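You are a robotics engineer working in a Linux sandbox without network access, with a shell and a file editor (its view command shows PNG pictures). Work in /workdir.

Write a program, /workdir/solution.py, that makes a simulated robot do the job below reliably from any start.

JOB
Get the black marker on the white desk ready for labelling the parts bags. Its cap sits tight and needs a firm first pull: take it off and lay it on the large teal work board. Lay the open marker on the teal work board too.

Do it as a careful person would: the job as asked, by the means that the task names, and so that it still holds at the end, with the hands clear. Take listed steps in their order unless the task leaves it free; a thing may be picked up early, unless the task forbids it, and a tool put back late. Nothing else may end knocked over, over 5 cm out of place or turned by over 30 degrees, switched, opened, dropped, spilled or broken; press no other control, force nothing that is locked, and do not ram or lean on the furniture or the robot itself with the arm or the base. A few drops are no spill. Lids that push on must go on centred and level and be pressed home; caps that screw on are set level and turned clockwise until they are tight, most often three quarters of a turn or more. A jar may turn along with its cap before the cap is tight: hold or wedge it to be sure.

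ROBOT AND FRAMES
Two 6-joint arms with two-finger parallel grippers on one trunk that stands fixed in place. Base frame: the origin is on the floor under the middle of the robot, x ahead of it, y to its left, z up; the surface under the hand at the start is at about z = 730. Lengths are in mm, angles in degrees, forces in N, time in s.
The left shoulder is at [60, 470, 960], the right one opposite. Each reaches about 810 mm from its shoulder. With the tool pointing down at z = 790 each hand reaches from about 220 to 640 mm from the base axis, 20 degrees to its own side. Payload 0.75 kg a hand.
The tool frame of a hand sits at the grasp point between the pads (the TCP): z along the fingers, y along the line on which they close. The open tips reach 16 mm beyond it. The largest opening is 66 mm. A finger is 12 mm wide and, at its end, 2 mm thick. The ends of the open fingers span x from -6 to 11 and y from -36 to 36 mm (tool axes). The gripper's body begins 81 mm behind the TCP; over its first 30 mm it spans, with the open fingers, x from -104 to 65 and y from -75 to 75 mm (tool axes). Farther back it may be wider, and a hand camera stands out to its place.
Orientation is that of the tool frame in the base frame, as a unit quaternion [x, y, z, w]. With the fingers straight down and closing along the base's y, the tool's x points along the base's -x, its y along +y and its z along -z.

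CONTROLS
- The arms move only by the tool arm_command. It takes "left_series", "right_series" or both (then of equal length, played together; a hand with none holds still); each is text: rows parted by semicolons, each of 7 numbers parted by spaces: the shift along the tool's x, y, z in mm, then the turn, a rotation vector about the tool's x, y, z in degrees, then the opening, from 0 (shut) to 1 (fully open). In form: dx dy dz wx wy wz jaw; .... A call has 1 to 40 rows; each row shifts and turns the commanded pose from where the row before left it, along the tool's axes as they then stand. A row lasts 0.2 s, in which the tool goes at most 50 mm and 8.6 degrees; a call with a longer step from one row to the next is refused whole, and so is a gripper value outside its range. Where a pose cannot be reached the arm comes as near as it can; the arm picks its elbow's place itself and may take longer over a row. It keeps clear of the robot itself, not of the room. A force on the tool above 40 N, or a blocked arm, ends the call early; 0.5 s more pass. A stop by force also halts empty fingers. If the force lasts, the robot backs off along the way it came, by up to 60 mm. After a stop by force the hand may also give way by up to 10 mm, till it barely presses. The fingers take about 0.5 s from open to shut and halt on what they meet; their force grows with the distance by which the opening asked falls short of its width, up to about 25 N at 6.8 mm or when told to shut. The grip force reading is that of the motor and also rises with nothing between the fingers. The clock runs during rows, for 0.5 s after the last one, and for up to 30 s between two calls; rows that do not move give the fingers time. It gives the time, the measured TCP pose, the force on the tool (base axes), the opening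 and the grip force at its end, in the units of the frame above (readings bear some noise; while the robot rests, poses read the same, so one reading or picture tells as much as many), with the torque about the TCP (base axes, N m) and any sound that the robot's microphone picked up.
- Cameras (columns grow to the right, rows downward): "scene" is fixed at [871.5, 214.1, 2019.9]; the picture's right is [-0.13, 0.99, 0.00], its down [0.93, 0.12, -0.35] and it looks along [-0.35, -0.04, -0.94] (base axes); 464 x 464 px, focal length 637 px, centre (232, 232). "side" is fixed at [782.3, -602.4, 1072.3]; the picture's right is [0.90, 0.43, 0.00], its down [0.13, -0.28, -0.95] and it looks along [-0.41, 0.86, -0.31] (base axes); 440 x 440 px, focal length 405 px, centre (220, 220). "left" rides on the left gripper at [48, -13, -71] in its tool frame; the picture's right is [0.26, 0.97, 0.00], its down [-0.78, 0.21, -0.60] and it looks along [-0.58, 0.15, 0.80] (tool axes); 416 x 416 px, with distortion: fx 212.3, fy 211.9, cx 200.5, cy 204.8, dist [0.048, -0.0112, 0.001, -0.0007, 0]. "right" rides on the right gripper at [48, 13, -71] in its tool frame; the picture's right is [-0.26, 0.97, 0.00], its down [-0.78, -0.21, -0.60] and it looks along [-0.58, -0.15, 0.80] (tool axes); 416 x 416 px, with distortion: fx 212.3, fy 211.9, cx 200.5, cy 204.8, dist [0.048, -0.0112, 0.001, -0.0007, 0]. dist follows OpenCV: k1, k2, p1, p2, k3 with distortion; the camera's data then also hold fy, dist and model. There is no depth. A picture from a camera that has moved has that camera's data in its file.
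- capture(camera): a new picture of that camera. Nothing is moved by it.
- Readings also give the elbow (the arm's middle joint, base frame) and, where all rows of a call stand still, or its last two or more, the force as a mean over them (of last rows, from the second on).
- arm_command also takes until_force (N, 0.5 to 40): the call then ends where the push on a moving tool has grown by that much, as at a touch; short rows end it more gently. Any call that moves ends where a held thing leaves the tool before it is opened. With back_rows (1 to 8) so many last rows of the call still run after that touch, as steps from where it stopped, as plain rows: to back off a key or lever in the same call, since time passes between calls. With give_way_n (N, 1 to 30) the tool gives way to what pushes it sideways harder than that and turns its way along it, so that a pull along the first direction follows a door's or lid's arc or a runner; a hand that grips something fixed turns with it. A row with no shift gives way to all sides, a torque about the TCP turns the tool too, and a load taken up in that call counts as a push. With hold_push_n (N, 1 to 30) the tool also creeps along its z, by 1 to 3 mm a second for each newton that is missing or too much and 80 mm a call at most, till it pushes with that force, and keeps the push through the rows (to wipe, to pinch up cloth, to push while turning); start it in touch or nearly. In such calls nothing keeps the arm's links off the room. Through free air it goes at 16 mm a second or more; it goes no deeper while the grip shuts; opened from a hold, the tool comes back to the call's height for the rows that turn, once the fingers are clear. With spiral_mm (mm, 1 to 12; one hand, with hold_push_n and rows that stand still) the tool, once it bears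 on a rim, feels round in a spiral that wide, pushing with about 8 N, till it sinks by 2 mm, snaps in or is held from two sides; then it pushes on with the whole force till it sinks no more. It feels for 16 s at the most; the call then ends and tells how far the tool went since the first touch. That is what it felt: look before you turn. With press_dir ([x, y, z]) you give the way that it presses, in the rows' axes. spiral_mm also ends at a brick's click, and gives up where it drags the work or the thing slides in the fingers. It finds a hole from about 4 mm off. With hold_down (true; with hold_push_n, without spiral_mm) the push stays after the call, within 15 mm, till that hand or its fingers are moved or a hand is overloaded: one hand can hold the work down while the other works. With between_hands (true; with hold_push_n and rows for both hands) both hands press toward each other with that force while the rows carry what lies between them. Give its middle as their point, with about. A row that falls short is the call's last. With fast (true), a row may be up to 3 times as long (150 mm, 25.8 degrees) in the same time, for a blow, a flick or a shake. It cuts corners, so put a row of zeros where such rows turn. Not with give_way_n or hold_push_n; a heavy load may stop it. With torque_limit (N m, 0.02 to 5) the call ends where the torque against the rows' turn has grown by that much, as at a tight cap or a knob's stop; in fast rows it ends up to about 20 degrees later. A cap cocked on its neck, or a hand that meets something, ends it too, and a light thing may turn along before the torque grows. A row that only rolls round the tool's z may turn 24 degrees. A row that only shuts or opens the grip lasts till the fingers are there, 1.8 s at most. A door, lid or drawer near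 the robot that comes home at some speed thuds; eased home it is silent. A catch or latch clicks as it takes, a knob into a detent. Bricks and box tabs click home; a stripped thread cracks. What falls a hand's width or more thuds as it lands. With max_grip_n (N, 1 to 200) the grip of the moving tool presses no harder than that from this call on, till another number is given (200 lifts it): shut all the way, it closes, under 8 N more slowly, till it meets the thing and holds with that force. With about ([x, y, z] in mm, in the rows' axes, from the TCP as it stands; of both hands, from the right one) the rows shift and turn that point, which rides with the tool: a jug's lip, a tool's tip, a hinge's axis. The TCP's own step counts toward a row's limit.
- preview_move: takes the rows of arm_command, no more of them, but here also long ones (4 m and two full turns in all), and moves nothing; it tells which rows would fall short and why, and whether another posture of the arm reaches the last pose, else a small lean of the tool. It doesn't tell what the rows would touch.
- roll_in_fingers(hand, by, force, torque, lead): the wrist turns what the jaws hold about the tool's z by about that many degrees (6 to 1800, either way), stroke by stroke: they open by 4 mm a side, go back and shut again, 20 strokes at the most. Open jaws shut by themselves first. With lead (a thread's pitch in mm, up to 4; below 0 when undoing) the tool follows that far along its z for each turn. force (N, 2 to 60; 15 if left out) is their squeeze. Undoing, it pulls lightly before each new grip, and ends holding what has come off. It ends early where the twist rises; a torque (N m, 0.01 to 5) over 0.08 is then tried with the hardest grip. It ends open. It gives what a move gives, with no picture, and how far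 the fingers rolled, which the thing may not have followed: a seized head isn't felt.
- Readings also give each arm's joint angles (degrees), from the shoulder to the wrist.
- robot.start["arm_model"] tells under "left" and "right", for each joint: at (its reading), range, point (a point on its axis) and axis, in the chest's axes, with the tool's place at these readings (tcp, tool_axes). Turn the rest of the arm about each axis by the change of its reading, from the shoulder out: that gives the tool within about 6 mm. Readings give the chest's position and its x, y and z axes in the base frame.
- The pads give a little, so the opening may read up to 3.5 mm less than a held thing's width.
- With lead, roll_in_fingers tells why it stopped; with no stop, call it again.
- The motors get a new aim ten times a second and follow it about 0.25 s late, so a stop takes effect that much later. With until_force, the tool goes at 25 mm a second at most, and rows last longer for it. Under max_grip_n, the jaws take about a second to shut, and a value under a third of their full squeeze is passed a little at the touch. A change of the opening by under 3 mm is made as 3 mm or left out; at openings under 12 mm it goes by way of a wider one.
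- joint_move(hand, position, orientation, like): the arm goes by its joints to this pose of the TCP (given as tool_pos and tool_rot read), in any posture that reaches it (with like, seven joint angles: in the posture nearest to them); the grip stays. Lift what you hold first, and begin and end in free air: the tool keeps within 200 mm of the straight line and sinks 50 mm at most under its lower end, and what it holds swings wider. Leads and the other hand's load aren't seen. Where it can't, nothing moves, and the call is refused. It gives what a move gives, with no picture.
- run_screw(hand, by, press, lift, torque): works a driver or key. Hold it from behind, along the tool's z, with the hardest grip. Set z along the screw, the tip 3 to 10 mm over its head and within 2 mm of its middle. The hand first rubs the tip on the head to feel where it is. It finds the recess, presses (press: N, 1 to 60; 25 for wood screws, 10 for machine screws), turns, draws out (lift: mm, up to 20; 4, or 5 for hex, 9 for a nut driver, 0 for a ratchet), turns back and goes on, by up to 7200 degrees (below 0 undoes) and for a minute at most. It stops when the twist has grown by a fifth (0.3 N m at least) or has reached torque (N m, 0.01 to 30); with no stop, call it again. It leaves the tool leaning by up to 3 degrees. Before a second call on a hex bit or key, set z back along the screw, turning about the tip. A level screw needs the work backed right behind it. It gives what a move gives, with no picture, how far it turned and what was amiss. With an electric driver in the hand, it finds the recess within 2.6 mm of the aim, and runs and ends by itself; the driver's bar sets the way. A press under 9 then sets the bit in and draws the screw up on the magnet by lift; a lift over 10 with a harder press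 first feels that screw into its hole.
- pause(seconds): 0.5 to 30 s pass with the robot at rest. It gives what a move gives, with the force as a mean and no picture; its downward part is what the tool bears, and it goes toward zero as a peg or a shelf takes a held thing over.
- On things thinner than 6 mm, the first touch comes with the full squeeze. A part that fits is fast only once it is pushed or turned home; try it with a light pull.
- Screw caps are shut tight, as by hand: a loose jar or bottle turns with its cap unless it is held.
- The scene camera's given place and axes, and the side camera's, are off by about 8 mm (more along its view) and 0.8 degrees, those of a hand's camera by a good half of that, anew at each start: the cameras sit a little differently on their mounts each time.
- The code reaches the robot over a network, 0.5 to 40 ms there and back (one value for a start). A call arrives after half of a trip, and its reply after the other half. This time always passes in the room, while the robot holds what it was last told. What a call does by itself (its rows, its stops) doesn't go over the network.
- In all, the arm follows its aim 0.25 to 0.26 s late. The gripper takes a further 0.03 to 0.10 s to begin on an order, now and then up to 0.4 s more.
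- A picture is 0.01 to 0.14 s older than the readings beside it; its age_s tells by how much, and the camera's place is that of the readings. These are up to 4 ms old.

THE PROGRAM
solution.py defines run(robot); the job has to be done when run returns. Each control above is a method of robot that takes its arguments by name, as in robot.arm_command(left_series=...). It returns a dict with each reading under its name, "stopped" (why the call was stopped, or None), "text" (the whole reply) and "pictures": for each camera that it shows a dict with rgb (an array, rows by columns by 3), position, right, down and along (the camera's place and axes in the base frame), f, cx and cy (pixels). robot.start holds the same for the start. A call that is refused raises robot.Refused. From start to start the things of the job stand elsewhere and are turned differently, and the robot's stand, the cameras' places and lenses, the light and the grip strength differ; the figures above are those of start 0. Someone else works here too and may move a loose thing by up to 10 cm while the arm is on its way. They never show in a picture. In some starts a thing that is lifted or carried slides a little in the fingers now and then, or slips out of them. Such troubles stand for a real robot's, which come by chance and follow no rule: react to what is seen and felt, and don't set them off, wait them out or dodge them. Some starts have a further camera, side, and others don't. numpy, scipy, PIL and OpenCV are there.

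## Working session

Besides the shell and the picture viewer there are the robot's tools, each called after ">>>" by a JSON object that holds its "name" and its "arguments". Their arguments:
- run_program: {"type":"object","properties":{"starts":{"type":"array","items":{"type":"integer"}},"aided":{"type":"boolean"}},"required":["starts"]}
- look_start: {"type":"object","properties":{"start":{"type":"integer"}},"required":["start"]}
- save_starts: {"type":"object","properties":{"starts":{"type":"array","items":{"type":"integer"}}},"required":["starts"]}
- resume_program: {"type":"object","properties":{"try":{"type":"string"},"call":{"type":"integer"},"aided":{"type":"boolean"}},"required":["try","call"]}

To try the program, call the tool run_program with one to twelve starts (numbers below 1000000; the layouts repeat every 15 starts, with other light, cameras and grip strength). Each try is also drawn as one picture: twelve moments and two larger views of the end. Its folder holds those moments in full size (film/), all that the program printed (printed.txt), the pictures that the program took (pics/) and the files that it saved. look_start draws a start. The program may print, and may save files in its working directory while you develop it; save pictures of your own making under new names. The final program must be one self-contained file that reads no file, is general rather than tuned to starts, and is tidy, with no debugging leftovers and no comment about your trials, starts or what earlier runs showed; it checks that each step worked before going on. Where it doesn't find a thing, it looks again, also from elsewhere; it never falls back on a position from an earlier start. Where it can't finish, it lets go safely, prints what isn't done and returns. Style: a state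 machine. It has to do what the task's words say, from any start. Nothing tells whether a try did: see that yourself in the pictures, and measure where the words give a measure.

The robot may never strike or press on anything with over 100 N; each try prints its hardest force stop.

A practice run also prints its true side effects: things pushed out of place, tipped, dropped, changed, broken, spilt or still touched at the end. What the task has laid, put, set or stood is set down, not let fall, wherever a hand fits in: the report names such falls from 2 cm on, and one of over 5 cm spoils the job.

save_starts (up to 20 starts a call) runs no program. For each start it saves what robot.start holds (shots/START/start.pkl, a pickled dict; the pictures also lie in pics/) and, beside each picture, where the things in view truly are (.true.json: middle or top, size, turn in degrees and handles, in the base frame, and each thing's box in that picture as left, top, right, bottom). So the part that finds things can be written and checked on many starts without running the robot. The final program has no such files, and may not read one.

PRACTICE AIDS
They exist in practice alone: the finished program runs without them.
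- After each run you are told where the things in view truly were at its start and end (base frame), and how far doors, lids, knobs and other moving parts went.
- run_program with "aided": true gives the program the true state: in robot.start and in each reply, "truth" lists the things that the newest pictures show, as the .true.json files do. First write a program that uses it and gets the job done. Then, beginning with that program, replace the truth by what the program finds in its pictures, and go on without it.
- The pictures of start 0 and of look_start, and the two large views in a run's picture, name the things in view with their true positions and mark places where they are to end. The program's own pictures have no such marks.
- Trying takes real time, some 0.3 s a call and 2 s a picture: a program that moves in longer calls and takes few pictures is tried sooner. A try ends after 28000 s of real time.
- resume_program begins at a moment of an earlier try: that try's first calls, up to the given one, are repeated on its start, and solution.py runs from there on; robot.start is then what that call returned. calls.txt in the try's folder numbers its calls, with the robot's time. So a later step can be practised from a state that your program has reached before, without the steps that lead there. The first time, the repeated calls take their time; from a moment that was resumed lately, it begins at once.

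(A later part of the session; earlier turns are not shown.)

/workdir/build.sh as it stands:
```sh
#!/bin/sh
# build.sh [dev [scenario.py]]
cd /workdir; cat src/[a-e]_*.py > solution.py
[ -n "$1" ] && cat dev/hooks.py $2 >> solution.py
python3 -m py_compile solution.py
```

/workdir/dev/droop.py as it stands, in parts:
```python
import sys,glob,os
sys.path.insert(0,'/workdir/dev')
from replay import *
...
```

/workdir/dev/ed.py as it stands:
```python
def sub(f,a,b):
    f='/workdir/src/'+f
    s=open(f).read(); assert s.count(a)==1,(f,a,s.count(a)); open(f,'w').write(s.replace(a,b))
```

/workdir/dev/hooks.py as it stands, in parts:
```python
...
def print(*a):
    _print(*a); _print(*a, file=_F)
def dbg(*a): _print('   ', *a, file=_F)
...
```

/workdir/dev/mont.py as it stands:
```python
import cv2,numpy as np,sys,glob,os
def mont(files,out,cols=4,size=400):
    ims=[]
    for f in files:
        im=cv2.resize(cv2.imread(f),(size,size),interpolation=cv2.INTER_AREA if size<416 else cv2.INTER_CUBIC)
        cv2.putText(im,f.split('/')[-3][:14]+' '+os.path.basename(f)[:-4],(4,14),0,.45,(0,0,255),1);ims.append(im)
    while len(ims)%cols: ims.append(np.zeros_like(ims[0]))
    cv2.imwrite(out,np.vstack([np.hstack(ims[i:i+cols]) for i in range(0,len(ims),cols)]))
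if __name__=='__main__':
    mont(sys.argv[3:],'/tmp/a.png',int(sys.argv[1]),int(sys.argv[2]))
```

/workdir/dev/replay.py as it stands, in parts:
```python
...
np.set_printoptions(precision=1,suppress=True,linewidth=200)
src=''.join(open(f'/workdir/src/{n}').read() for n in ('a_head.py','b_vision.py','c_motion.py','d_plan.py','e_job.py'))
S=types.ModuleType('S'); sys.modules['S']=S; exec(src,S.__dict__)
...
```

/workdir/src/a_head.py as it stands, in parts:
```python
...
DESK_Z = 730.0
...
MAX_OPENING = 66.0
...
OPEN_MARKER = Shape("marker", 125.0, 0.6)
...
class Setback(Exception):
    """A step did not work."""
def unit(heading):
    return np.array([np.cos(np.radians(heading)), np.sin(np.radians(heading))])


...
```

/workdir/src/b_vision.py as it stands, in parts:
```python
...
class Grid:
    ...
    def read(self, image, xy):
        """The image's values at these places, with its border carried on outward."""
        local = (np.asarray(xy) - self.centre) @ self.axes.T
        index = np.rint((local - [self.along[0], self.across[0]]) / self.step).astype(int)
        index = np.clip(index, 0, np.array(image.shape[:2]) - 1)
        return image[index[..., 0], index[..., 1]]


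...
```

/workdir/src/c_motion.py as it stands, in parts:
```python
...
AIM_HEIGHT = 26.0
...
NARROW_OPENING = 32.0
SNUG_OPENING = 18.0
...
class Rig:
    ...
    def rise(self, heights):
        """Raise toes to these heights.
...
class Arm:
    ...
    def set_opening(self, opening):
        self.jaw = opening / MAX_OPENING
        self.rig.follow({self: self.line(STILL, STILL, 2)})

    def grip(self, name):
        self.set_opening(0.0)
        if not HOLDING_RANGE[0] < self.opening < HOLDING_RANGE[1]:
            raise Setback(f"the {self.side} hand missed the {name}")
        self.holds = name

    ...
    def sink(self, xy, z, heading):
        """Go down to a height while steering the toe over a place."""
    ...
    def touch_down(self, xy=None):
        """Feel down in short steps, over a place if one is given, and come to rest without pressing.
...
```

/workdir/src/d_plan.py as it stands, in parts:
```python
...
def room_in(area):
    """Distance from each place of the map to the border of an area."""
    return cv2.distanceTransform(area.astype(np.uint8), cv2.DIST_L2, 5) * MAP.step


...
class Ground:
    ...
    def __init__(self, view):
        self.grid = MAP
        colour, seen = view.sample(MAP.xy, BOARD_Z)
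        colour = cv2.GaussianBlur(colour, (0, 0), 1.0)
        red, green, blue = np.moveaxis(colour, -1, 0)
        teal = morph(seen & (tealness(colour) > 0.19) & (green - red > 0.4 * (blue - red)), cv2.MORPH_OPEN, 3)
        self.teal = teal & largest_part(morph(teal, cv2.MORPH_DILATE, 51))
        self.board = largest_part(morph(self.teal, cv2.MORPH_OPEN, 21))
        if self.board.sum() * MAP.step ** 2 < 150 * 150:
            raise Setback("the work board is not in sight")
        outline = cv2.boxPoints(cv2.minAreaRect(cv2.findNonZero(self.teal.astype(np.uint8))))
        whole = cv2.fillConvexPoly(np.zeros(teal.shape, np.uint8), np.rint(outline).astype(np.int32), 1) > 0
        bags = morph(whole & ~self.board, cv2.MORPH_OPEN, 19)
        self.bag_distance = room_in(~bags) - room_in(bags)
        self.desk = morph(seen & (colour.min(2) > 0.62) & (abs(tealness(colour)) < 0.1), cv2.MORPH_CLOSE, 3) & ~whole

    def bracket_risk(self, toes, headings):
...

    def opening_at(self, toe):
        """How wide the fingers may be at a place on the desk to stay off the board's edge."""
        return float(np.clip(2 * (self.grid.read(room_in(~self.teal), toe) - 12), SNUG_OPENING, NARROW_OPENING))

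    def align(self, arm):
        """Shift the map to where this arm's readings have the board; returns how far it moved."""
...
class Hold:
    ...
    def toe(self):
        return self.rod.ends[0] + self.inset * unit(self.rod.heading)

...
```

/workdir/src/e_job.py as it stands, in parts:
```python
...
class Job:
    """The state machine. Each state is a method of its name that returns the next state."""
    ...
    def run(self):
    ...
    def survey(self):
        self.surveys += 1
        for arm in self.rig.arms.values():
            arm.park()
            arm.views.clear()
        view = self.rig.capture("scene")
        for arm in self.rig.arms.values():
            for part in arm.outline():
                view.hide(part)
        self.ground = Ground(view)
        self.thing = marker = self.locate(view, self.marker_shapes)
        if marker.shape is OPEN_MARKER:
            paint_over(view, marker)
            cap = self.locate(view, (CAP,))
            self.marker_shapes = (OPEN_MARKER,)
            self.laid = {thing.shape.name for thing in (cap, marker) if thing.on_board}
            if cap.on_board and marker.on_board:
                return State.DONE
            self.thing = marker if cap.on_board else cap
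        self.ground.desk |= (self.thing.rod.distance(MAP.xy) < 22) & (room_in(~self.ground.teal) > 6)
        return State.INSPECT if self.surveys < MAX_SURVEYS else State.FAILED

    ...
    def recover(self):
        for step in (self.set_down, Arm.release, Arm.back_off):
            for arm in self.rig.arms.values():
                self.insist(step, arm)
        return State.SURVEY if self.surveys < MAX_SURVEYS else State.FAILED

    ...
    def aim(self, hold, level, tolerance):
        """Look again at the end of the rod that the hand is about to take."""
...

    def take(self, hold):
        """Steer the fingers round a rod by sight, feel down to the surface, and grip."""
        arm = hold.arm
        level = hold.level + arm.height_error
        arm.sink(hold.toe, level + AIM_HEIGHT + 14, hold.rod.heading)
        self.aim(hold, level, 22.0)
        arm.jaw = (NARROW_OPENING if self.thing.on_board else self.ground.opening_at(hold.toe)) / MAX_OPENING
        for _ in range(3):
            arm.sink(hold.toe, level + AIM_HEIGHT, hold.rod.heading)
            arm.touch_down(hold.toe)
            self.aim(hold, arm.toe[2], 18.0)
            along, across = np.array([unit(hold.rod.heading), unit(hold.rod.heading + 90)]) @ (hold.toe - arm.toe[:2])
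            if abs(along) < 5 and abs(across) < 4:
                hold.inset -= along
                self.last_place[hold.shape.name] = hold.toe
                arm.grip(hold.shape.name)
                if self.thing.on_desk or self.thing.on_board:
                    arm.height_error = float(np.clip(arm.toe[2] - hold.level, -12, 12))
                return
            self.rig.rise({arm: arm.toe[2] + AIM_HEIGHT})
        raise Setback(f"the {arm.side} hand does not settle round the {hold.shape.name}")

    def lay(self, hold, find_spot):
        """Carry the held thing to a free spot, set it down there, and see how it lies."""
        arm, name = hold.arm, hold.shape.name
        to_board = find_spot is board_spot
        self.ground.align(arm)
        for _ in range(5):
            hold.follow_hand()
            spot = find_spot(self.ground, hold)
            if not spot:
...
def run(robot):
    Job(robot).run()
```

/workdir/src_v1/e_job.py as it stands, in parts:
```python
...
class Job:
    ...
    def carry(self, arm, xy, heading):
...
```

>>> {"name": "resume_program", "arguments": {"try": "013_start15", "call": 108}}

```text
start 15: the program ran to its end; ended at 194 s after 114 calls; force stops 0; side effects: none; picture: runs/018_start15/film.png
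truly, at the start (base frame, mm): black marker middle [391.0, 14.0, 735.0], turned 0.0 degrees; work board middle [617.0, 199.0, 736.0], turned -92.0 degrees; open plastic bag middle [499.0, 345.0, 789.0]; small plastic bag middle [508.0, 245.0, 744.0]; small plastic bag middle [513.0, 162.0, 744.0]; marker cap middle [391.0, 72.0, 736.0], turned 0.0 degrees; bag of spare parts middle [700.0, 325.0, 772.0]; remote back cover middle [530.0, -135.0, 742.0], turned 170.0 degrees; car remote middle [537.0, -136.0, 735.0], turned 170.0 degrees; remote back cover middle [560.0, -225.0, 742.0], turned -170.0 degrees; car remote middle [567.0, -224.0, 735.0], turned -170.0 degrees; remote back cover middle [625.0, -115.0, 742.0], turned 94.0 degrees; new remote shell middle [625.0, -122.0, 735.0], turned 94.0 degrees; coin cell middle [492.0, -365.0, 736.0], turned -90.0 degrees
truly, at the end (base frame, mm): black marker middle [555.0, 58.0, 747.0], turned 143.0 degrees; work board middle [621.0, 198.0, 736.0], turned -91.0 degrees; open plastic bag middle [501.0, 343.0, 789.0]; small plastic bag middle [511.0, 242.0, 744.0]; small plastic bag middle [516.0, 159.0, 744.0]; remote back cover middle [560.0, -225.0, 742.0], turned -170.0 degrees; car remote middle [567.0, -224.0, 735.0], turned -170.0 degrees; remote back cover middle [530.0, -135.0, 742.0], turned 170.0 degrees; marker cap middle [489.0, 83.0, 748.0], turned 41.0 degrees; car remote middle [537.0, -136.0, 735.0], turned 170.0 degrees; signal tester button middle [636.0, -325.0, 755.0], slid to -0.0 (shut 0.0, open 2.0); signal tester middle [630.0, -325.0, 741.0], turned -90.0 degrees; plastic job tag middle [632.0, -230.0, 731.0], turned -94.0 degrees; remote back cover middle [625.0, -115.0, 742.0], turned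 94.0 degrees; new remote shell middle [625.0, -122.0, 735.0], turned 94.0 degrees; plastic job tag middle [679.0, -218.0, 731.0], turned -87.0 degrees
truly, parts that move: signal tester button slides from 0 (shut) to 2 (open) mm: -0 at the start, -0 to -0 on the way, -0 at the end
SURVEY
INSPECT
MOVE_THING
Setback: the marker is not where it was
RECOVER
SURVEY
INSPECT
MOVE_THING
SURVEY
Done: the cap and the open marker lie on the work board.
```

```bash
cd /workdir && for r in 015 016 017 018; do echo == $r; grep -v 'align\|camera_off\|best_spot\|capture' runs/${r}_start15/trace.txt | sed 's/Shape(name=.\([a-z]*\).*flare=[0-9.]*)/\1/; s/ew=\[[^]]*\]//' | awk '/^    #/ { if ($0 ~ /left the tool/ || $0 ~ /d=\[0. 0. 0.\].* g=2/) print substr($0,1,130); next } /aim/ {print substr($0,1,140); next} {print substr($0,1,130)}' | grep -v '^SURVEY\|^INSPECT' ; done
```

```text
== 015
    drop at [437.   91.8 757.5] -77.13481663621302
    > find_thing marker [c=[407.2 -10.9] h=87.9 L=122.0 w=9.7  free=(True, True) q=0.97] share=0.00 misfit=0.23 (0.8s)
    > find_thing cap [c=[413.4  81.8] h=96.2 L=29.0 w=11.0  free=(True, True) q=0.98] share=0.00 misfit=0.16 (0.3s)
    > find_thing cap [c=[409.2  68. ] h=98.2 L=29.5 w=10.8  free=(True, True) q=0.98] share=0.00 misfit=0.08 (0.2s)
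MOVE_THING
    > aim [c=[404.6  69.7] h=98.2 L=29.0 w=11.1  free=(True, True) q=0.98] want=[404.6  70.2] miss=[-5.3  1. ] (0.3s)
    > aim [c=[402.8  70.7] h=98.2 L=30.0 w=11.4  free=(True, True) q=0.97] want=[402.8  70.7] miss=[-2.   1.3] (0.1s)
    > find_thing cap [c=[472.   58.9] h=92.8 L=30.0 w=12.2  free=(True, True) q=0.97] share=1.00 misfit=0.09 (0.2s)
    > find_thing marker [c=[407.2 -10.9] h=88.0 L=122.0 w=9.8  free=(True, True) q=0.97] share=0.00 misfit=0.23 (0.9s)
    > find_thing cap [c=[476.9  71.8] h=91.2 L=31.0 w=14.5  free=(True, True) q=0.89] share=1.00 misfit=0.28 (0.3s)
    > find_thing marker [c=[400.2 -25.1] h=90.6 L=124.0 w=9.7  free=(True, True) q=0.95] share=0.00 misfit=0.40 (0.3s)
MOVE_THING
    > aim [c=[395.7 -24.6] h=90.7 L=121.5 w=9.8  free=(True, True) q=0.96] want=[396.2 -59.4] miss=[-5.5  1. ] (0.1s)
    > aim [c=[394.1 -33.1] h=90.7 L=101.0 w=10.1  free=(True, False) q=0.96] want=[394.4 -57.6] miss=[-2.9  2.5] (0.1s)
    > find_thing marker [c=[533.1  50.5] h=52.0 L=125.0 w=11.4  free=(True, True) q=0.97] share=1.00 misfit=0.24 (0.2s)
    > find_thing marker [c=[539.4  59. ] h=49.6 L=124.0 w=12.0  free=(True, True) q=0.94] share=1.00 misfit=0.42 (1.2s)
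    > find_thing cap [c=[476.9  71.9] h=91.5 L=31.0 w=14.6  free=(True, True) q=0.89] share=1.00 misfit=0.29 (0.3s)
Done: the cap and the open marker lie on the work board.
== 016
    drop at [414.4 -45.  758.3] 87.5660604063409
    > find_thing marker [c=[419.6   4.5] h=88.1 L=124.5 w=9.3  free=(True, True) q=0.96] share=0.00 misfit=0.25 (1.0s)
    > find_thing cap [c=[487.2  93.6] h=123.0 L=31.0 w=14.0  free=(True, True) q=0.95] share=1.00 misfit=0.27 (0.3s)
    > find_thing marker [c=[413.3 -11.5] h=90.9 L=122.0 w=9.0  free=(True, True) q=0.96] share=0.00 misfit=0.36 (0.3s)
MOVE_THING
    > aim [c=[409.3 -10.7] h=90.9 L=120.0 w=9.3  free=(True, True) q=0.95] want=[409.8 -44.7] miss=[-4.2  1. ] (0.1s)
    > aim [c=[407.6 -18. ] h=90.9 L=101.5 w=9.5  free=(True, False) q=0.96] want=[408.  -42.7] miss=[-3.5  1.5] (0.1s)
    #50 r t=128.1 d=[16.5 10.4  0.6] toe=[481.1   0.7 761.8] h=69.1 ln=38.9 rl=0.2 F=[-1.6 -1.  -0.1] w=0.0 g=25.9 stopped in row 
Setback: the marker left the right hand
RECOVER
    > find_thing marker [c=[504.8  40. ] h=-106.8 L=123.5 w=13.1  free=(True, True) q=0.88] share=0.83 misfit=0.79 (1.1s)
    > find_thing cap [c=[487.2  93.5] h=122.8 L=30.5 w=13.6  free=(True, True) q=0.97] share=1.00 misfit=0.14 (0.3s)
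    > find_thing marker [c=[500.2  26.7] h=75.7 L=121.5 w=11.3  free=(True, True) q=0.95] share=0.84 misfit=0.58 (0.3s)
    > find_thing marker [c=[497.9  25.5] h=75.9 L=120.0 w=11.3  free=(True, True) q=0.95] share=0.85 misfit=0.59 (0.3s)
MOVE_THING
    > aim [c=[495.7  26.9] h=75.9 L=118.5 w=11.0  free=(True, True) q=0.96] want=[487.6  -5.3] miss=[-2.1  2.1] (0.1s)
    > aim [c=[492.2  19.9] h=75.4 L=100.5 w=11.3  free=(True, False) q=0.61] want=[486.1  -3.6] miss=[-0.8  0.9] (0.1s)
    #86 r t=163.3 d=[ 4.6  4.1 19.9] toe=[490.9  -0.4 760.9] h=76.0 ln=36.3 rl=0.7 F=[-8.9 -7.9  1.4] w=0.0 g=25.8 stopped in row 
Setback: the marker left the right hand
RECOVER
    > find_thing marker [c=[507.7  41.4] h=-106.4 L=123.0 w=13.1  free=(True, True) q=0.90] share=0.84 misfit=0.95 (1.0s)
    > find_thing cap [c=[487.8  94.5] h=124.0 L=31.0 w=14.0  free=(True, True) q=0.97] share=1.00 misfit=0.26 (0.3s)
    > find_thing marker [c=[501.6  35.2] h=72.9 L=119.0 w=11.2  free=(True, True) q=0.95] share=0.82 misfit=0.90 (0.3s)
    > find_thing marker [c=[502.3  28.2] h=76.0 L=121.0 w=11.4  free=(True, True) q=0.95] share=0.86 misfit=0.56 (0.3s)
MOVE_THING
    > aim [c=[498.8  28.5] h=76.1 L=119.0 w=11.0  free=(True, True) q=0.95] want=[490.7  -4. ] miss=[-3.2  2. ] (0.1s)
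    > aim [c=[495.4  21.4] h=76.5 L=100.5 w=11.3  free=(True, False) q=0.94] want=[489.8  -2.2] miss=[-0.7  2. ] (0.1s)
    #135 r t=211.0 d=[17.1  8.8  4.2] toe=[529.7  15.9 761.2] h=66.9 ln=39.1 rl=0.4 F=[-8.2 -6.7  0.4] w=0.0 g=25.6 stopped in row
Setback: the marker left the right hand
RECOVER
    > find_thing marker [c=[535.3  63. ] h=64.2 L=124.5 w=12.0  free=(True, True) q=0.97] share=1.00 misfit=0.22 (1.0s)
    > find_thing cap [c=[488.5  94.3] h=123.0 L=31.0 w=14.5  free=(True, True) q=0.97] share=1.00 misfit=0.24 (0.3s)
Done: the cap and the open marker lie on the work board.
== 017
    drop at [428.9 -33.4 759.9] 81.31888600609398
    > find_thing None (1.3s)
    > find_thing marker [c=[446.7   0.9] h=79.6 L=128.0 w=9.0  free=(True, True) q=0.95] share=0.49 misfit=0.80 (0.3s)
    > find_thing cap [c=[487.2  93.6] h=122.4 L=31.0 w=14.0  free=(True, True) q=0.95] share=1.00 misfit=0.26 (0.3s)
    > find_thing marker [c=[443.5  -4.3] h=83.1 L=120.0 w=9.3  free=(True, True) q=0.96] share=0.51 misfit=0.68 (0.3s)
MOVE_THING
    > aim [c=[440.7  -3.5] h=83.1 L=118.0 w=9.4  free=(True, True) q=0.95] want=[436.7 -36.2] miss=[-1.6  3.3] (0.1s)
    > aim [c=[435.9 -11.3] h=84.3 L=106.0 w=11.0  free=(True, False) q=0.58] want=[433.2 -38.1] miss=[-4.9 -1.9] (0.1s)
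Setback: the marker is not where it was
RECOVER
    > find_thing marker [c=[464.9   6.9] h=59.9 L=123.0 w=10.5  free=(True, True) q=0.91] share=0.59 misfit=0.80 (1.2s)
    > find_thing cap [c=[487.1  93.5] h=122.9 L=31.0 w=13.9  free=(True, True) q=0.94] share=1.00 misfit=0.29 (0.3s)
    > find_thing marker [c=[458.1  -4.4] h=62.3 L=122.5 w=10.9  free=(True, True) q=0.95] share=0.64 misfit=0.46 (0.3s)
MOVE_THING
    > aim [c=[455.2  -3.6] h=62.2 L=121.0 w=10.8  free=(True, True) q=0.95] want=[439.1 -34.1] miss=[-2.2  0.6] (0.1s)
    > aim [c=[446.4  -9.8] h=62.3 L=106.0 w=12.6  free=(True, False) q=0.56] want=[433.9 -33.7] miss=[-6.2  0.6] (0.1s)
    > aim [c=[446.7 -14. ] h=52.6 L=96.0 w=12.5  free=(True, False) q=0.61] want=[433.3 -31.5] miss=[-1.2  3.1] (0.1s)
    > find_thing marker [c=[570.4  59.3] h=60.2 L=122.0 w=11.0  free=(True, True) q=0.97] share=1.00 misfit=0.29 (0.1s)
    > find_thing marker [c=[576.2  70.5] h=57.8 L=125.0 w=11.4  free=(True, True) q=0.97] share=1.00 misfit=0.27 (1.2s)
    > find_thing cap [c=[487.2  94.7] h=123.5 L=30.0 w=14.0  free=(True, True) q=0.98] share=1.00 misfit=0.11 (0.3s)
Done: the cap and the open marker lie on the work board.
== 018
    drop at [447.1 -20.2 761.3] 76.03335025620339
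    > find_thing None (1.0s)
    > find_thing marker [c=[472.8  23.9] h=-104.2 L=146.0 w=11.3  free=(True, True) q=0.81] share=0.74 misfit=1.82 (0.3s)
    > find_thing cap [c=[488.5 101.2] h=156.1 L=25.0 w=11.0  free=(True, True) q=0.82] share=1.00 misfit=1.37 (0.3s)
    > find_thing marker [c=[470.9  19.6] h=-100.9 L=144.0 w=11.1  free=(True, True) q=0.81] share=0.74 misfit=1.98 (0.2s)
MOVE_THING
    > aim [c=[468.1  20.5] h=79.2 L=141.5 w=10.7  free=(True, True) q=0.81] want=[463.4  -3.8] miss=[-3.8  2. ] (0.1s)
Setback: the marker is not where it was
RECOVER
    > find_thing None (1.1s)
    > find_thing marker [c=[472.3  26.8] h=-104.0 L=145.0 w=11.0  free=(True, True) q=0.81] share=0.74 misfit=1.73 (0.2s)
    > find_thing cap [c=[491.1 101.1] h=154.0 L=29.0 w=9.1  free=(True, True) q=0.59] share=0.99 misfit=1.55 (0.3s)
    > find_thing marker [c=[471.9  20.6] h=-100.7 L=144.0 w=11.0  free=(True, True) q=0.81] share=0.74 misfit=2.02 (0.2s)
MOVE_THING
    > aim [c=[469.2  20.9] h=79.2 L=142.5 w=10.7  free=(True, True) q=0.80] want=[464.5  -3.9] miss=[-4.1 -0.8] (0.1s)
    > aim [c=[465.2  11. ] h=79.2 L=120.0 w=10.7  free=(True, False) q=0.71] want=[462.5  -2.7] miss=[-1.6  1.6] (0.1s)
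    > find_thing marker [c=[553.9  56.9] h=54.4 L=124.0 w=10.9  free=(True, True) q=0.98] share=1.00 misfit=0.27 (0.2s)
    > find_thing marker [c=[558.8  67.8] h=52.1 L=124.0 w=11.2  free=(True, True) q=0.98] share=1.00 misfit=0.29 (1.0s)
    > find_thing cap [c=[494.6  95.2] h=133.3 L=30.5 w=13.6  free=(True, True) q=0.98] share=1.00 misfit=0.18 (0.2s)
Done: the cap and the open marker lie on the work board.
```

```bash
cd /workdir && grep -B9 '#86 r' runs/016_start15/trace.txt | cut -c1-150; for r in 017 018; do ls runs/${r}_start15/pics | grep png | tr '\n' ' '; echo; done; grep -n 'capture' runs/017_start15/trace.txt | head -20 | awk '{print $3,$5}' | tr '\n' ';'
```

```text
    #80 r t=157.9 d=[-0.7 -0.6 -3. ] toe=[486.7  -6.  740.2] h=75.2 ln=35.1 rl=-0.3 F=[-16.6 -15.9  10. ] w=17.6 g=0.0 
    #81 r t=158.6 d=[2.3 2.  9.3] toe=[486.8  -5.7 740.2] h=75.2 ln=35.0 rl=-0.3 F=[-11.3 -11.2   3.4] w=18.1 g=0.2 
    #82 r t=159.3 d=[1.  0.8 4. ] toe=[486.9  -4.5 741.2] h=75.3 ln=35.3 rl=-0.2 F=[4.7 3.5 0. ] w=18.1 g=0.0 
    # 83 capture right log 83
    > aim [c=[492.2  19.9] h=75.4 L=100.5 w=11.3 ew=[10.8 10.9] free=(True, False) q=0.61] want=[486.1  -3.6] miss=[-0.8  0.9] (0.1s)
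    #84 r t=160.6 d=[0. 0. 0.] toe=[486.9  -4.7 741. ] h=75.4 ln=35.2 rl=-0.2 F=[-10.3  -9.    1.4] w=8.4 g=33.1 
    > align ('right', array([ -8., -14.])) (0.1s)
    > best_spot ('right', 35.0, Spot(toe=array([548.,  26.]), heading=65.35685831966126, merit=29.548272881068826)) (0.1s)
    #85 r t=161.7 d=[ 5.1  4.4 19.7] toe=[486.4  -4.1 741.6] h=75.2 ln=35.2 rl=-0.2 F=[ 5.1  4.9 -8.8] w=8.4 g=32.6 
    #86 r t=163.3 d=[ 4.6  4.1 19.9] toe=[490.9  -0.4 760.9] h=76.0 ln=36.3 rl=0.7 F=[-8.9 -7.9  1.4] w=0.0 g=25.8 stopped in row 2 (right hand): the 
137_scene.png 139_left.png 143_right.png 149_right.png 172_right.png 200_right.png 209_scene.png 211_right.png 214_right.png 233_right.png 262_right.png 272_right.png 275_right.png 277_right.png 279_right.png 281_right.png 283_right.png 285_right.png 287_right.png 309_right.png 312_scene.png 
140_scene.png 142_left.png 146_right.png 151_right.png 167_right.png 175_scene.png 177_left.png 181_right.png 184_right.png 202_right.png 214_right.png 216_right.png 218_right.png 220_right.png 222_right.png 224_right.png 250_right.png 253_scene.png 
11 scene;13 left;16 right;21 right;42 right;67 right;75 scene;77 right;80 right;97 right;124 right;134 right;136 right;138 right;140 right;142 right;144 right;146 right;148 right;169 right;
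```

```bash
cd /workdir && python3 dev/mont.py 4 400 runs/017_start15/pics/{143,172,200,233}_right.png runs/018_start15/pics/{146,167,202,214}_right.png
```

```text
(no output)
```

View /tmp/a.png

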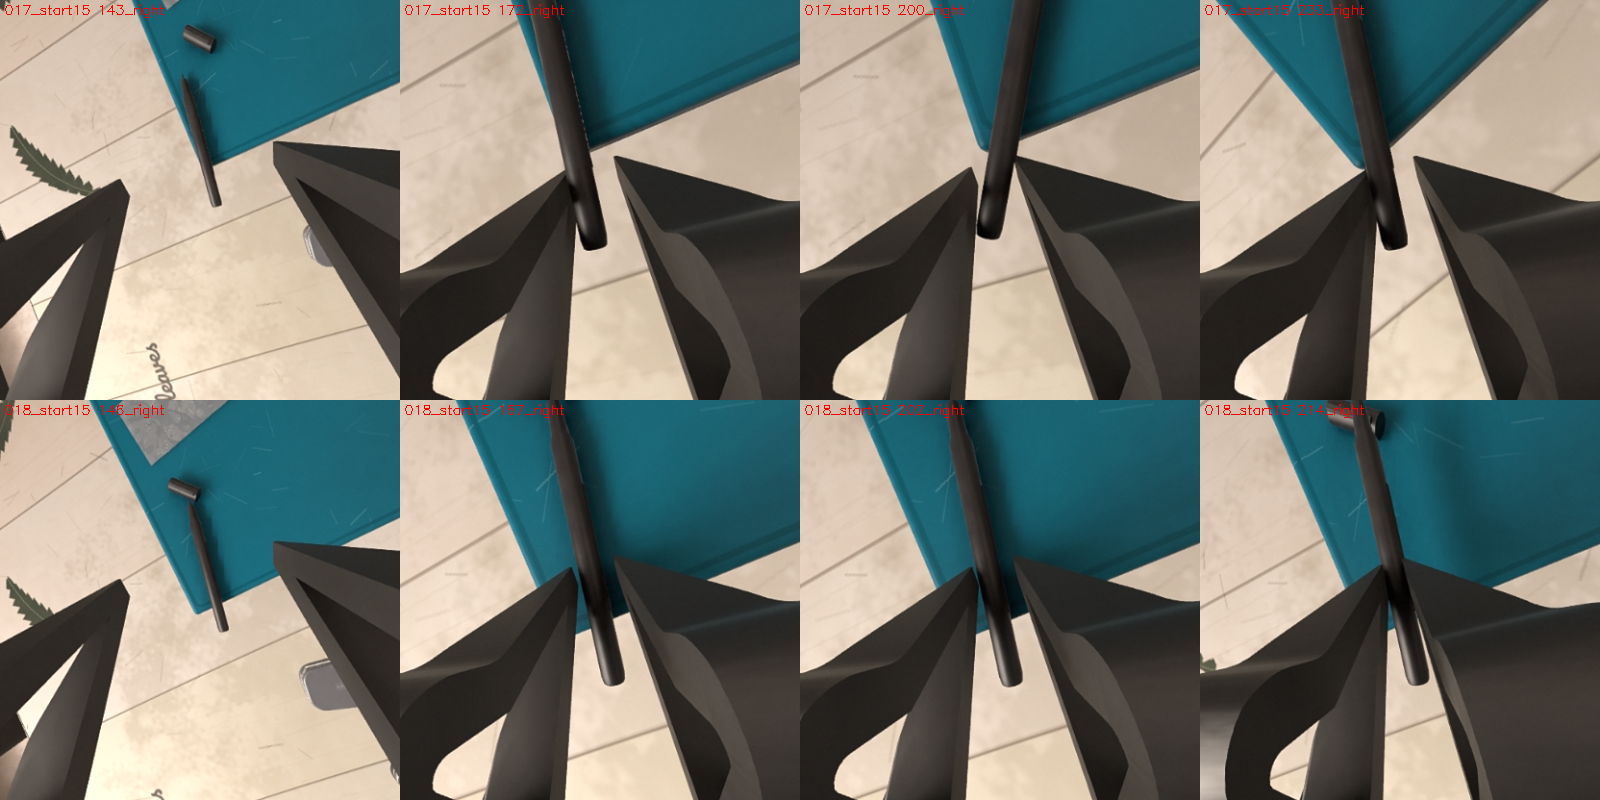

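```bash
cd /workdir && python3 - <<'E'
import sys; sys.path.insert(0,'/workdir/dev')
from ed import sub
sub('d_plan.py','''    def opening_at(self, toe):
        """How wide the fingers may be at a place on the desk to stay off the board's edge."""
        return float(np.clip(2 * (self.grid.read(room_in(~self.teal), toe) - 12), SNUG_OPENING, NARROW_OPENING))

''','')
sub('d_plan.py','''        self.bag_distance = room_in(~bags) - room_in(bags)
''','''        self.bag_distance = room_in(~bags) - room_in(bags)
        self.board_distance = room_in(~self.teal)
''')
sub('e_job.py','''(room_in(~self.ground.teal) > 6)''','''(self.ground.board_distance > 6)''')
s=open('/workdir/src/e_job.py').read()
a=s.index('    def take(self, hold):'); b=s.index('    def lay(self, hold, find_spot):')
s=s[:a]+'''    def straddle(self, hold):
        """Steer the open fingers round a rod by sight and feel down to the surface."""
        arm = hold.arm
        level = hold.level + arm.height_error
        arm.sink(hold.toe, level + AIM_HEIGHT + 14, hold.rod.heading)
        self.aim(hold, level, 22.0)
        arm.jaw = NARROW_OPENING / MAX_OPENING
        for _ in range(3):
            arm.sink(hold.toe, level + AIM_HEIGHT, hold.rod.heading)
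            arm.touch_down(hold.toe)
            self.aim(hold, arm.toe[2], 18.0)
            miss, heading = hold.toe - arm.toe[:2], hold.rod.heading
            if abs(miss @ unit(heading)) < 5 and abs(miss @ unit(heading + 90)) < 4:
                return
            self.rig.rise({arm: arm.toe[2] + AIM_HEIGHT})
        raise Setback(f"the {arm.side} hand does not settle round the {hold.shape.name}")

    def take(self, hold):
        """Grip a rod where it lies. Beside the board, a finger must first get down past its edge."""
        arm, ground = hold.arm, self.ground
        self.straddle(hold)
        if hold.level == DESK_Z and ground.grid.read(ground.board_distance, hold.toe) < NARROW_OPENING:
            arm.set_opening(SNUG_OPENING)
            arm.resting = False
            arm.touch_down(hold.toe)
        hold.inset += (arm.toe[:2] - hold.toe) @ unit(hold.rod.heading)
        self.last_place[hold.shape.name] = hold.toe
        arm.grip(hold.shape.name)
        if self.thing.on_desk or self.thing.on_board:
            arm.height_error = float(np.clip(arm.toe[2] - hold.level, -12, 12))

'''+s[b:]
open('/workdir/src/e_job.py','w').write(s)
E
cat > dev/s_edge.py <<'E'

def scenario(robot):
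    job = Job(robot)
    job.marker_shapes = (OPEN_MARKER,)
    L, R = job.rig.arms['left'], job.rig.arms['right']
    for a in (L, R):
        a.jaw = 0.0 if a.opening < 14 else a.opening / 66
    drop = L if L.opening < 14 else R
    if drop is L: R.holds = 'marker'
    drop.carry(*((np.array([XL, 90.]), -92.) if drop is L else (np.array([XR, 0.]), 88.)), lambda: False)
    drop.touch_down()
    job.last_place = {"marker": R.toe[:2], "cap": L.toe[:2] if drop is L else np.array([490., 80.])}
    dbg('drop at', drop.toe, drop.heading)
    try:
        drop.set_opening(16)
    except Setback as e:
        print(e)
    job.rig.rise({drop: 775})
    job.recover()
    job.run()
XL, XR = 430., 428.
E
./build.sh dev dev/s_edge.py
```

```text
(no output)
```

>>> {"name": "resume_program", "arguments": {"try": "013_start15", "call": 71}}

```text
start 15: the program ran to its end; ended at 315 s after 281 calls; force stops 0; side effects: none; picture: runs/019_start15/film.png
truly, at the start (base frame, mm): black marker middle [391.0, 14.0, 735.0], turned 0.0 degrees; work board middle [617.0, 199.0, 736.0], turned -92.0 degrees; open plastic bag middle [499.0, 345.0, 789.0]; small plastic bag middle [508.0, 245.0, 744.0]; small plastic bag middle [513.0, 162.0, 744.0]; marker cap middle [391.0, 72.0, 736.0], turned 0.0 degrees; bag of spare parts middle [700.0, 325.0, 772.0]; remote back cover middle [530.0, -135.0, 742.0], turned 170.0 degrees; car remote middle [537.0, -136.0, 735.0], turned 170.0 degrees; remote back cover middle [560.0, -225.0, 742.0], turned -170.0 degrees; car remote middle [567.0, -224.0, 735.0], turned -170.0 degrees; remote back cover middle [625.0, -115.0, 742.0], turned 94.0 degrees; new remote shell middle [625.0, -122.0, 735.0], turned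 94.0 degrees; coin cell middle [492.0, -365.0, 736.0], turned -90.0 degrees
truly, at the end (base frame, mm): black marker middle [546.0, 52.0, 747.0], turned 139.0 degrees; work board middle [620.0, 199.0, 736.0], turned -91.0 degrees; open plastic bag middle [500.0, 345.0, 789.0]; small plastic bag middle [509.0, 245.0, 744.0]; small plastic bag middle [514.0, 162.0, 744.0]; remote back cover middle [560.0, -225.0, 742.0], turned -170.0 degrees; car remote middle [567.0, -224.0, 735.0], turned -170.0 degrees; remote back cover middle [530.0, -135.0, 742.0], turned 170.0 degrees; marker cap middle [480.0, 87.0, 748.0], turned -46.0 degrees; car remote middle [537.0, -136.0, 735.0], turned 170.0 degrees; signal tester button middle [636.0, -325.0, 755.0], slid to -0.0 (shut 0.0, open 2.0); signal tester middle [630.0, -325.0, 741.0], turned -90.0 degrees; plastic job tag middle [632.0, -230.0, 731.0], turned -94.0 degrees; remote back cover middle [625.0, -115.0, 742.0], turned 94.0 degrees; new remote shell middle [625.0, -122.0, 735.0], turned 94.0 degrees; plastic job tag middle [679.0, -218.0, 731.0], turned -87.0 degrees
truly, parts that move: signal tester button slides from 0 (shut) to 2 (open) mm: -0 at the start, -0 to -0 on the way, -0 at the end
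SURVEY
INSPECT
MOVE_THING
Setback: the cap is not where it was
RECOVER
SURVEY
INSPECT
MOVE_THING
SURVEY
INSPECT
MOVE_THING
Setback: the marker left the right hand
RECOVER
SURVEY
INSPECT
MOVE_THING
Setback: the marker left the right hand
RECOVER
SURVEY
INSPECT
MOVE_THING
SURVEY
Done: the cap and the open marker lie on the work board.
```

>>> {"name": "resume_program", "arguments": {"try": "013_start15", "call": 104}}

```text
start 15: the program ran to its end; ended at 179 s after 115 calls; force stops 0; side effects: none; picture: runs/020_start15/film.png
truly, at the start (base frame, mm): black marker middle [391.0, 14.0, 735.0], turned 0.0 degrees; work board middle [617.0, 199.0, 736.0], turned -92.0 degrees; open plastic bag middle [499.0, 345.0, 789.0]; small plastic bag middle [508.0, 245.0, 744.0]; small plastic bag middle [513.0, 162.0, 744.0]; marker cap middle [391.0, 72.0, 736.0], turned 0.0 degrees; bag of spare parts middle [700.0, 325.0, 772.0]; remote back cover middle [530.0, -135.0, 742.0], turned 170.0 degrees; car remote middle [537.0, -136.0, 735.0], turned 170.0 degrees; remote back cover middle [560.0, -225.0, 742.0], turned -170.0 degrees; car remote middle [567.0, -224.0, 735.0], turned -170.0 degrees; remote back cover middle [625.0, -115.0, 742.0], turned 94.0 degrees; new remote shell middle [625.0, -122.0, 735.0], turned 94.0 degrees; coin cell middle [492.0, -365.0, 736.0], turned -90.0 degrees
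truly, at the end (base frame, mm): black marker middle [547.0, 60.0, 747.0], turned 142.0 degrees; work board middle [619.0, 201.0, 736.0], turned -92.0 degrees; open plastic bag middle [500.0, 346.0, 789.0]; small plastic bag middle [508.0, 246.0, 744.0]; small plastic bag middle [513.0, 163.0, 744.0]; remote back cover middle [560.0, -225.0, 742.0], turned -170.0 degrees; car remote middle [567.0, -224.0, 735.0], turned -170.0 degrees; remote back cover middle [530.0, -135.0, 742.0], turned 170.0 degrees; car remote middle [537.0, -136.0, 735.0], turned 170.0 degrees; signal tester button middle [636.0, -325.0, 755.0], slid to -0.0 (shut 0.0, open 2.0); signal tester middle [630.0, -325.0, 741.0], turned -90.0 degrees; plastic job tag middle [632.0, -230.0, 731.0], turned -94.0 degrees; marker cap middle [559.0, 52.0, 747.0], turned 136.0 degrees; remote back cover middle [625.0, -115.0, 742.0], turned 94.0 degrees; new remote shell middle [625.0, -122.0, 735.0], turned 94.0 degrees; plastic job tag middle [679.0, -218.0, 731.0], turned -87.0 degrees
truly, parts that move: signal tester button slides from 0 (shut) to 2 (open) mm: -0 at the start, -0 to -0 on the way, -0 at the end
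SURVEY
INSPECT
MOVE_THING
SURVEY
Done: the cap and the open marker lie on the work board.
```

```bash
cd /workdir && sed -n '/^MOVE_THING/,/^SURVEY/p' runs/020_start15/trace.txt | grep -v 'capture' | sed 's/ew=\[[^]]*\]//' | cut -c1-135 | sed -n '14,62p'; ls runs/020_start15/pics | grep png | tr '\n' ' '; echo; grep -v '^    #[0-9]* [lr] \|best_spot\|align' runs/019_start15/trace.txt | sed -n 1,30p | sed 's/Shape(name=.\([a-z]*\).*flare=[0-9.]*)/\1/; s/ew=\[[^]]*\]//'| cut -c1-140;  ls runs/019_start15/pics | grep png | head -12 | tr '\n' ' '
```

```text
    #55 r t=134.3 d=[-0.8 -0.8 -3. ] toe=[411.2   4.2 733.5] h=93.8 ln=35.4 rl=0.2 F=[-11.7 -11.4  12. ] w=31.5 g=0.0 
    #56 r t=135.0 d=[2.6 2.5 9.9] toe=[411.5   4.5 733.5] h=93.6 ln=35.6 rl=0.1 F=[-8.4 -7.3  5.1] w=31.5 g=0.0 
    #57 r t=135.8 d=[1. 1. 4.] toe=[411.7   4.8 733.8] h=93.9 ln=35.6 rl=0.3 F=[-5.  -3.8  2.6] w=31.7 g=0.0 
    #58 r t=136.4 d=[1.1 1.  4. ] toe=[411.7   4.9 733.7] h=93.7 ln=35.7 rl=0.2 F=[-0.5 -0.9 -2.8] w=31.7 g=0.0 
    > aim [c=[410.1  31.1] h=93.4 L=100.5 w=9.5  free=(True, False) q=0.96] want=[411.5   6.9] miss=[-0.2  2. ] (0.1s)
    #60 r t=137.7 d=[0. 0. 0.] toe=[411.9   5.  733.9] h=93.5 ln=35.8 rl=0.1 F=[-0.4 -0.5 -2.6] w=17.8 g=0.1 
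    #61 r t=138.4 d=[-0.8 -0.8 -3. ] toe=[413.    5.4 734.4] h=93.7 ln=35.8 rl=0.4 F=[ 5.8  6.1 -1.5] w=17.8 g=0.0 
    #62 r t=139.1 d=[-0.8 -0.8 -3. ] toe=[413.1   5.  734.2] h=93.8 ln=35.6 rl=0.5 F=[-6.8 -5.1  1.8] w=17.8 g=0.1 
    #63 r t=139.8 d=[-0.8 -0.8 -3. ] toe=[413.1   5.3 734.5] h=93.9 ln=35.8 rl=0.5 F=[-3.3 -2.5  2.8] w=17.8 g=0.1 
    #64 r t=140.5 d=[-0.8 -0.8 -3. ] toe=[413.2   4.9 734.2] h=94.1 ln=35.7 rl=0.7 F=[-8.9 -8.8  4.8] w=17.8 g=0.0 
    #65 r t=141.3 d=[-0.8 -0.8 -3. ] toe=[412.7   5.  733. ] h=93.9 ln=35.7 rl=0.5 F=[-6.6 -5.6  4.5] w=17.8 g=0.0 
    #66 r t=142.0 d=[-0.8 -0.8 -3. ] toe=[411.7   4.1 729.5] h=93.5 ln=35.4 rl=0.1 F=[-6.1 -4.2  6.7] w=17.8 g=0.1 
    #67 r t=142.7 d=[-1.4  0.4 -3. ] toe=[411.4   3.8 727.3] h=93.6 ln=35.5 rl=0.0 F=[-2.3 -4.2  7.4] w=17.8 g=0.0 
    #68 r t=143.4 d=[-1.2  0.7 -3. ] toe=[411.9   4.2 727.2] h=93.7 ln=35.6 rl=0.3 F=[-2.9 -4.5  8.3] w=17.6 g=0.0 
    #69 r t=144.1 d=[-0.8 -0.8 -3. ] toe=[412.5   4.5 727.1] h=93.5 ln=35.7 rl=0.2 F=[-12.1 -13.   11.7] w=17.4 g=0.2 
    #70 r t=144.8 d=[2.6 2.6 9.7] toe=[412.5   5.2 727.6] h=93.7 ln=35.8 rl=0.4 F=[3.7 3.  1.9] w=17.8 g=0.1 
    #71 r t=145.5 d=[1.1 1.  4. ] toe=[412.    5.6 727.3] h=93.5 ln=35.7 rl=0.4 F=[-4.3 -5.9  1.5] w=17.8 g=0.1 
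    #72 r t=146.3 d=[1.1 1.1 4. ] toe=[412.    5.7 727.5] h=93.4 ln=35.5 rl=0.4 F=[ 0.8 -0.5 -1.4] w=17.8 g=0.0 
    #73 r t=147.4 d=[0. 0. 0.] toe=[412.4   6.5 727.9] h=93.6 ln=35.8 rl=0.6 F=[-1.6  0.2  0.4] w=8.4 g=32.9 
    > align ('right', array([-14., -12.])) (0.1s)
    > best_spot ('right', 35.0, Spot(toe=array([518.,  28.]), heading=53.555737944888335, merit=27.166457393101954)) (0.1s)
    #74 r t=148.6 d=[ 5.3  5.3 19.8] toe=[413.2   7.5 732. ] h=93.8 ln=35.9 rl=0.9 F=[ 4.1  3.9 -9.3] w=8.4 g=33.3 
    #75 r t=149.7 d=[-0.2 -0.2 28. ] toe=[415.4  10.  763.4] h=94.2 ln=36.3 rl=1.3 F=[ 11.8  12.3 -10.3] w=8.4 g=32.9 
    #76 r t=150.4 d=[-0.9 -0.9 -4. ] toe=[413.8   8.5 761.5] h=94.2 ln=36.2 rl=1.1 F=[14.9 15.  -7.9] w=8.4 g=32.7 
    #77 r t=151.1 d=[-0.9 -0.9 -4. ] toe=[413.7   7.9 761.3] h=94.1 ln=36.0 rl=1.0 F=[ 4.6  3.4 -5.2] w=8.4 g=32.9 
    #78 r t=151.8 d=[-0.9 -0.9 -4. ] toe=[413.2   8.3 761.7] h=94.1 ln=36.1 rl=1.0 F=[-3.9 -2.5 -1.9] w=8.4 g=33.1 
    #79 r t=152.5 d=[-0.9 -0.9 -4. ] toe=[413.2   8.1 761.7] h=94.1 ln=36.1 rl=1.0 F=[-6.6 -4.3 -0.4] w=8.4 g=33.2 
    #80 r t=153.2 d=[-0.9 -0.9 -4. ] toe=[413.    8.6 762. ] h=94.4 ln=36.2 rl=1.0 F=[-0.2 -1.2  2.5] w=8.4 g=32.7 
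    #81 r t=153.9 d=[-0.9 -0.9 -4. ] toe=[413.1   8.  761.6] h=94.0 ln=36.0 rl=0.8 F=[1.  0.6 3.3] w=8.4 g=32.7 
    #83 r t=154.9 d=[18.9  2.3 -2.3] toe=[428.   10.1 757.8] h=87.0 ln=38.5 rl=-0.3 F=[-13.1 -11.9   6.9] w=8.4 g=32.7 
    #85 r t=155.8 d=[18.6  2.9  2.1] toe=[448.5  14.4 760.6] h=79.8 ln=39.5 rl=-0.5 F=[-13.7 -14.1   6.7] w=8.4 g=32.9 
    #87 r t=156.8 d=[18.6  3.3 -0.5] toe=[468.7  18.  759. ] h=72.8 ln=38.6 rl=0.3 F=[-13.7 -14.    6.4] w=8.4 g=32.9 
    #89 r t=158.0 d=[18.7  3.9  0.9] toe=[489.   23.6 761.1] h=65.8 ln=39.3 rl=-0.0 F=[-13.  -13.8   7.1] w=8.4 g=33.2 
    #91 r t=159.0 d=[18.8  4.  -1.2] toe=[508.2  27.2 758.4] h=58.7 ln=38.8 rl=-0.1 F=[-15.8 -17.2   6.8] w=8.4 g=33.1 
    #93 r t=159.9 d=[14.2  5.   1.6] toe=[523.4  33.7 761.3] h=53.7 ln=39.4 rl=0.1 F=[-14.1 -15.6   6.2] w=8.4 g=32.6 
    > align ('right', array([-12.,  -8.])) (0.3s)
    #95 r t=160.9 d=[-0.6 -0.6 -3. ] toe=[523.6  34.7 760. ] h=53.5 ln=39.3 rl=0.1 F=[-15.1 -14.5   6.2] w=8.4 g=32.4 
    #96 r t=161.6 d=[-0.6 -0.6 -3. ] toe=[523.2  35.  759.3] h=53.7 ln=39.3 rl=0.1 F=[-17.4 -17.    7.9] w=8.4 g=33.1 
    #97 r t=162.5 d=[-0.6 -0.6 -3. ] toe=[523.1  35.4 757.7] h=53.9 ln=39.2 rl=0.2 F=[-17.6 -16.7   8.5] w=8.4 g=33.3 
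    #98 r t=163.2 d=[-0.6 -0.6 -3. ] toe=[522.7  35.9 757. ] h=54.1 ln=39.0 rl=0.4 F=[-3.6 -2.9  7.6] w=8.4 g=32.6 
    #99 r t=164.1 d=[-0.6 -0.6 -3. ] toe=[522.4  36.1 754.5] h=53.9 ln=39.1 rl=0.4 F=[-11.6 -11.9   7.2] w=8.4 g=33.2 
    #100 r t=164.8 d=[-0.6 -0.6 -2.9] toe=[520.6  34.4 747.2] h=53.8 ln=38.3 rl=0.3 F=[-11.  -10.6   5.8] w=8.4 g=32.7 
    #101 r t=165.5 d=[-0.6 -0.6 -3. ] toe=[520.6  34.3 747. ] h=53.7 ln=38.3 rl=0.1 F=[-16.8 -15.7   7.6] w=8.4 g=32.9 
    #102 r t=166.2 d=[-0.6 -0.6 -3. ] toe=[520.3  34.4 746.6] h=53.7 ln=38.3 rl=0.0 F=[-3.3 -2.9  7.8] w=8.4 g=33.0 
    #103 r t=166.9 d=[-0.6 -0.6 -3. ] toe=[520.4  34.4 746.5] h=53.8 ln=38.4 rl=-0.0 F=[-12.2 -10.6  10.3] w=8.4 g=33.1 
    #104 r t=167.8 d=[ 2.6  2.7 12.1] toe=[520.2  34.3 746.6] h=53.8 ln=38.2 rl=-0.1 F=[-12.8 -11.3   3.9] w=8.4 g=33.4 
    #105 r t=168.6 d=[0.8 0.9 3.9] toe=[520.3  34.1 746.6] h=53.6 ln=38.1 rl=-0.0 F=[-1.7 -1.8  2.1] w=8.4 g=32.8 
    #106 r t=169.3 d=[0.8 0.8 4. ] toe=[520.6  34.7 747.2] h=54.0 ln=38.2 rl=0.1 F=[ 8.2  9.1 -0.4] w=8.4 g=33.2 
    #107 r t=170.0 d=[0.8 0.8 3.9] toe=[520.8  34.8 747.3] h=54.1 ln=38.3 rl=0.1 F=[-0.2  0.3 -2.3] w=8.4 g=33.0 
168_scene.png 170_right.png 174_right.png 188_right.png 213_right.png 215_right.png 217_right.png 219_right.png 222_right.png 224_right.png 226_right.png 246_right.png 249_scene.png 
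    drop at [429.7  90.1 737.7] -90.62419623612541
SURVEY
    # 51 capture scene log 51
    > find_thing marker [c=[407.2 -11.4] h=88.0 L=122.0 w=9.4  free=(True, True) q=0.97] share=0.00 misfit=0.23 (0.8s)
    > find_thing cap [c=[435.4 103.3] h=90.0 L=29.0 w=13.1  free=(True, True) q=1.00] share=0.07 misfit=0.14 (0.3s)
INSPECT
    # 53 capture left log 53
    > camera_offset (array([-2.5, -1.5,  4. ]), 0.8893018012682768) (0.2s)
    > find_thing cap [c=[436.2  96.6] h=88.9 L=30.0 w=12.9  free=(True, True) q=0.98] share=0.06 misfit=0.03 (0.2s)
MOVE_THING
    # 56 capture left log 56
    > aim [c=[434.2  93.3] h=88.3 L=30.5 w=13.0  free=(True, True) q=0.98] want=[434.2  93.1] miss=[-2.3 -3.1] (0.1s)
    # 68 capture left log 68
Setback: the cap is not where it was
RECOVER
SURVEY
    # 73 capture scene log 73
    > find_thing marker [c=[407.2 -11.1] h=88.0 L=122.0 w=9.4  free=(True, True) q=0.98] share=0.00 misfit=0.24 (0.9s)
    > find_thing cap [c=[435.4 103.3] h=90.1 L=29.0 w=13.2  free=(True, True) q=1.00] share=0.05 misfit=0.15 (0.3s)
INSPECT
    # 75 capture left log 75
    > find_thing cap [c=[436.5  97.1] h=88.6 L=30.0 w=12.9  free=(True, True) q=1.00] share=0.13 misfit=0.01 (0.2s)
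MOVE_THING
    # 78 capture left log 78
    > aim [c=[434.2  93.1] h=88.7 L=31.0 w=13.0  free=(True, True) q=0.97] want=[434.1  92.6] miss=[-1.3 -4.6] (0.1s)
    # 89 capture left log 89
    > aim [c=[433.3  94.1] h=86.5 L=27.0 w=15.9  free=(True, True) q=1.00] want=[433.4  95.6] miss=[0.6 1.2] (0.1s)
    # 124 capture left log 124
    # 150 capture left log 150
    > find_thing cap [c=[487.1  89.1] h=42.1 L=31.0 w=13.6  free=(True, True) q=0.98] share=1.00 misfit=0.15 (0.1s)
142_scene.png 145_left.png 148_left.png 161_left.png 168_scene.png 171_left.png 174_left.png 186_left.png 224_left.png 252_left.png 255_scene.png 257_right.png 
```

```bash
cd /workdir && python3 dev/mont.py 5 340 runs/020_start15/pics/{188,213,215,217,219,222,224}_right.png runs/019_start15/pics/{148,161,186}_left.png
```

```text
(no output)
```

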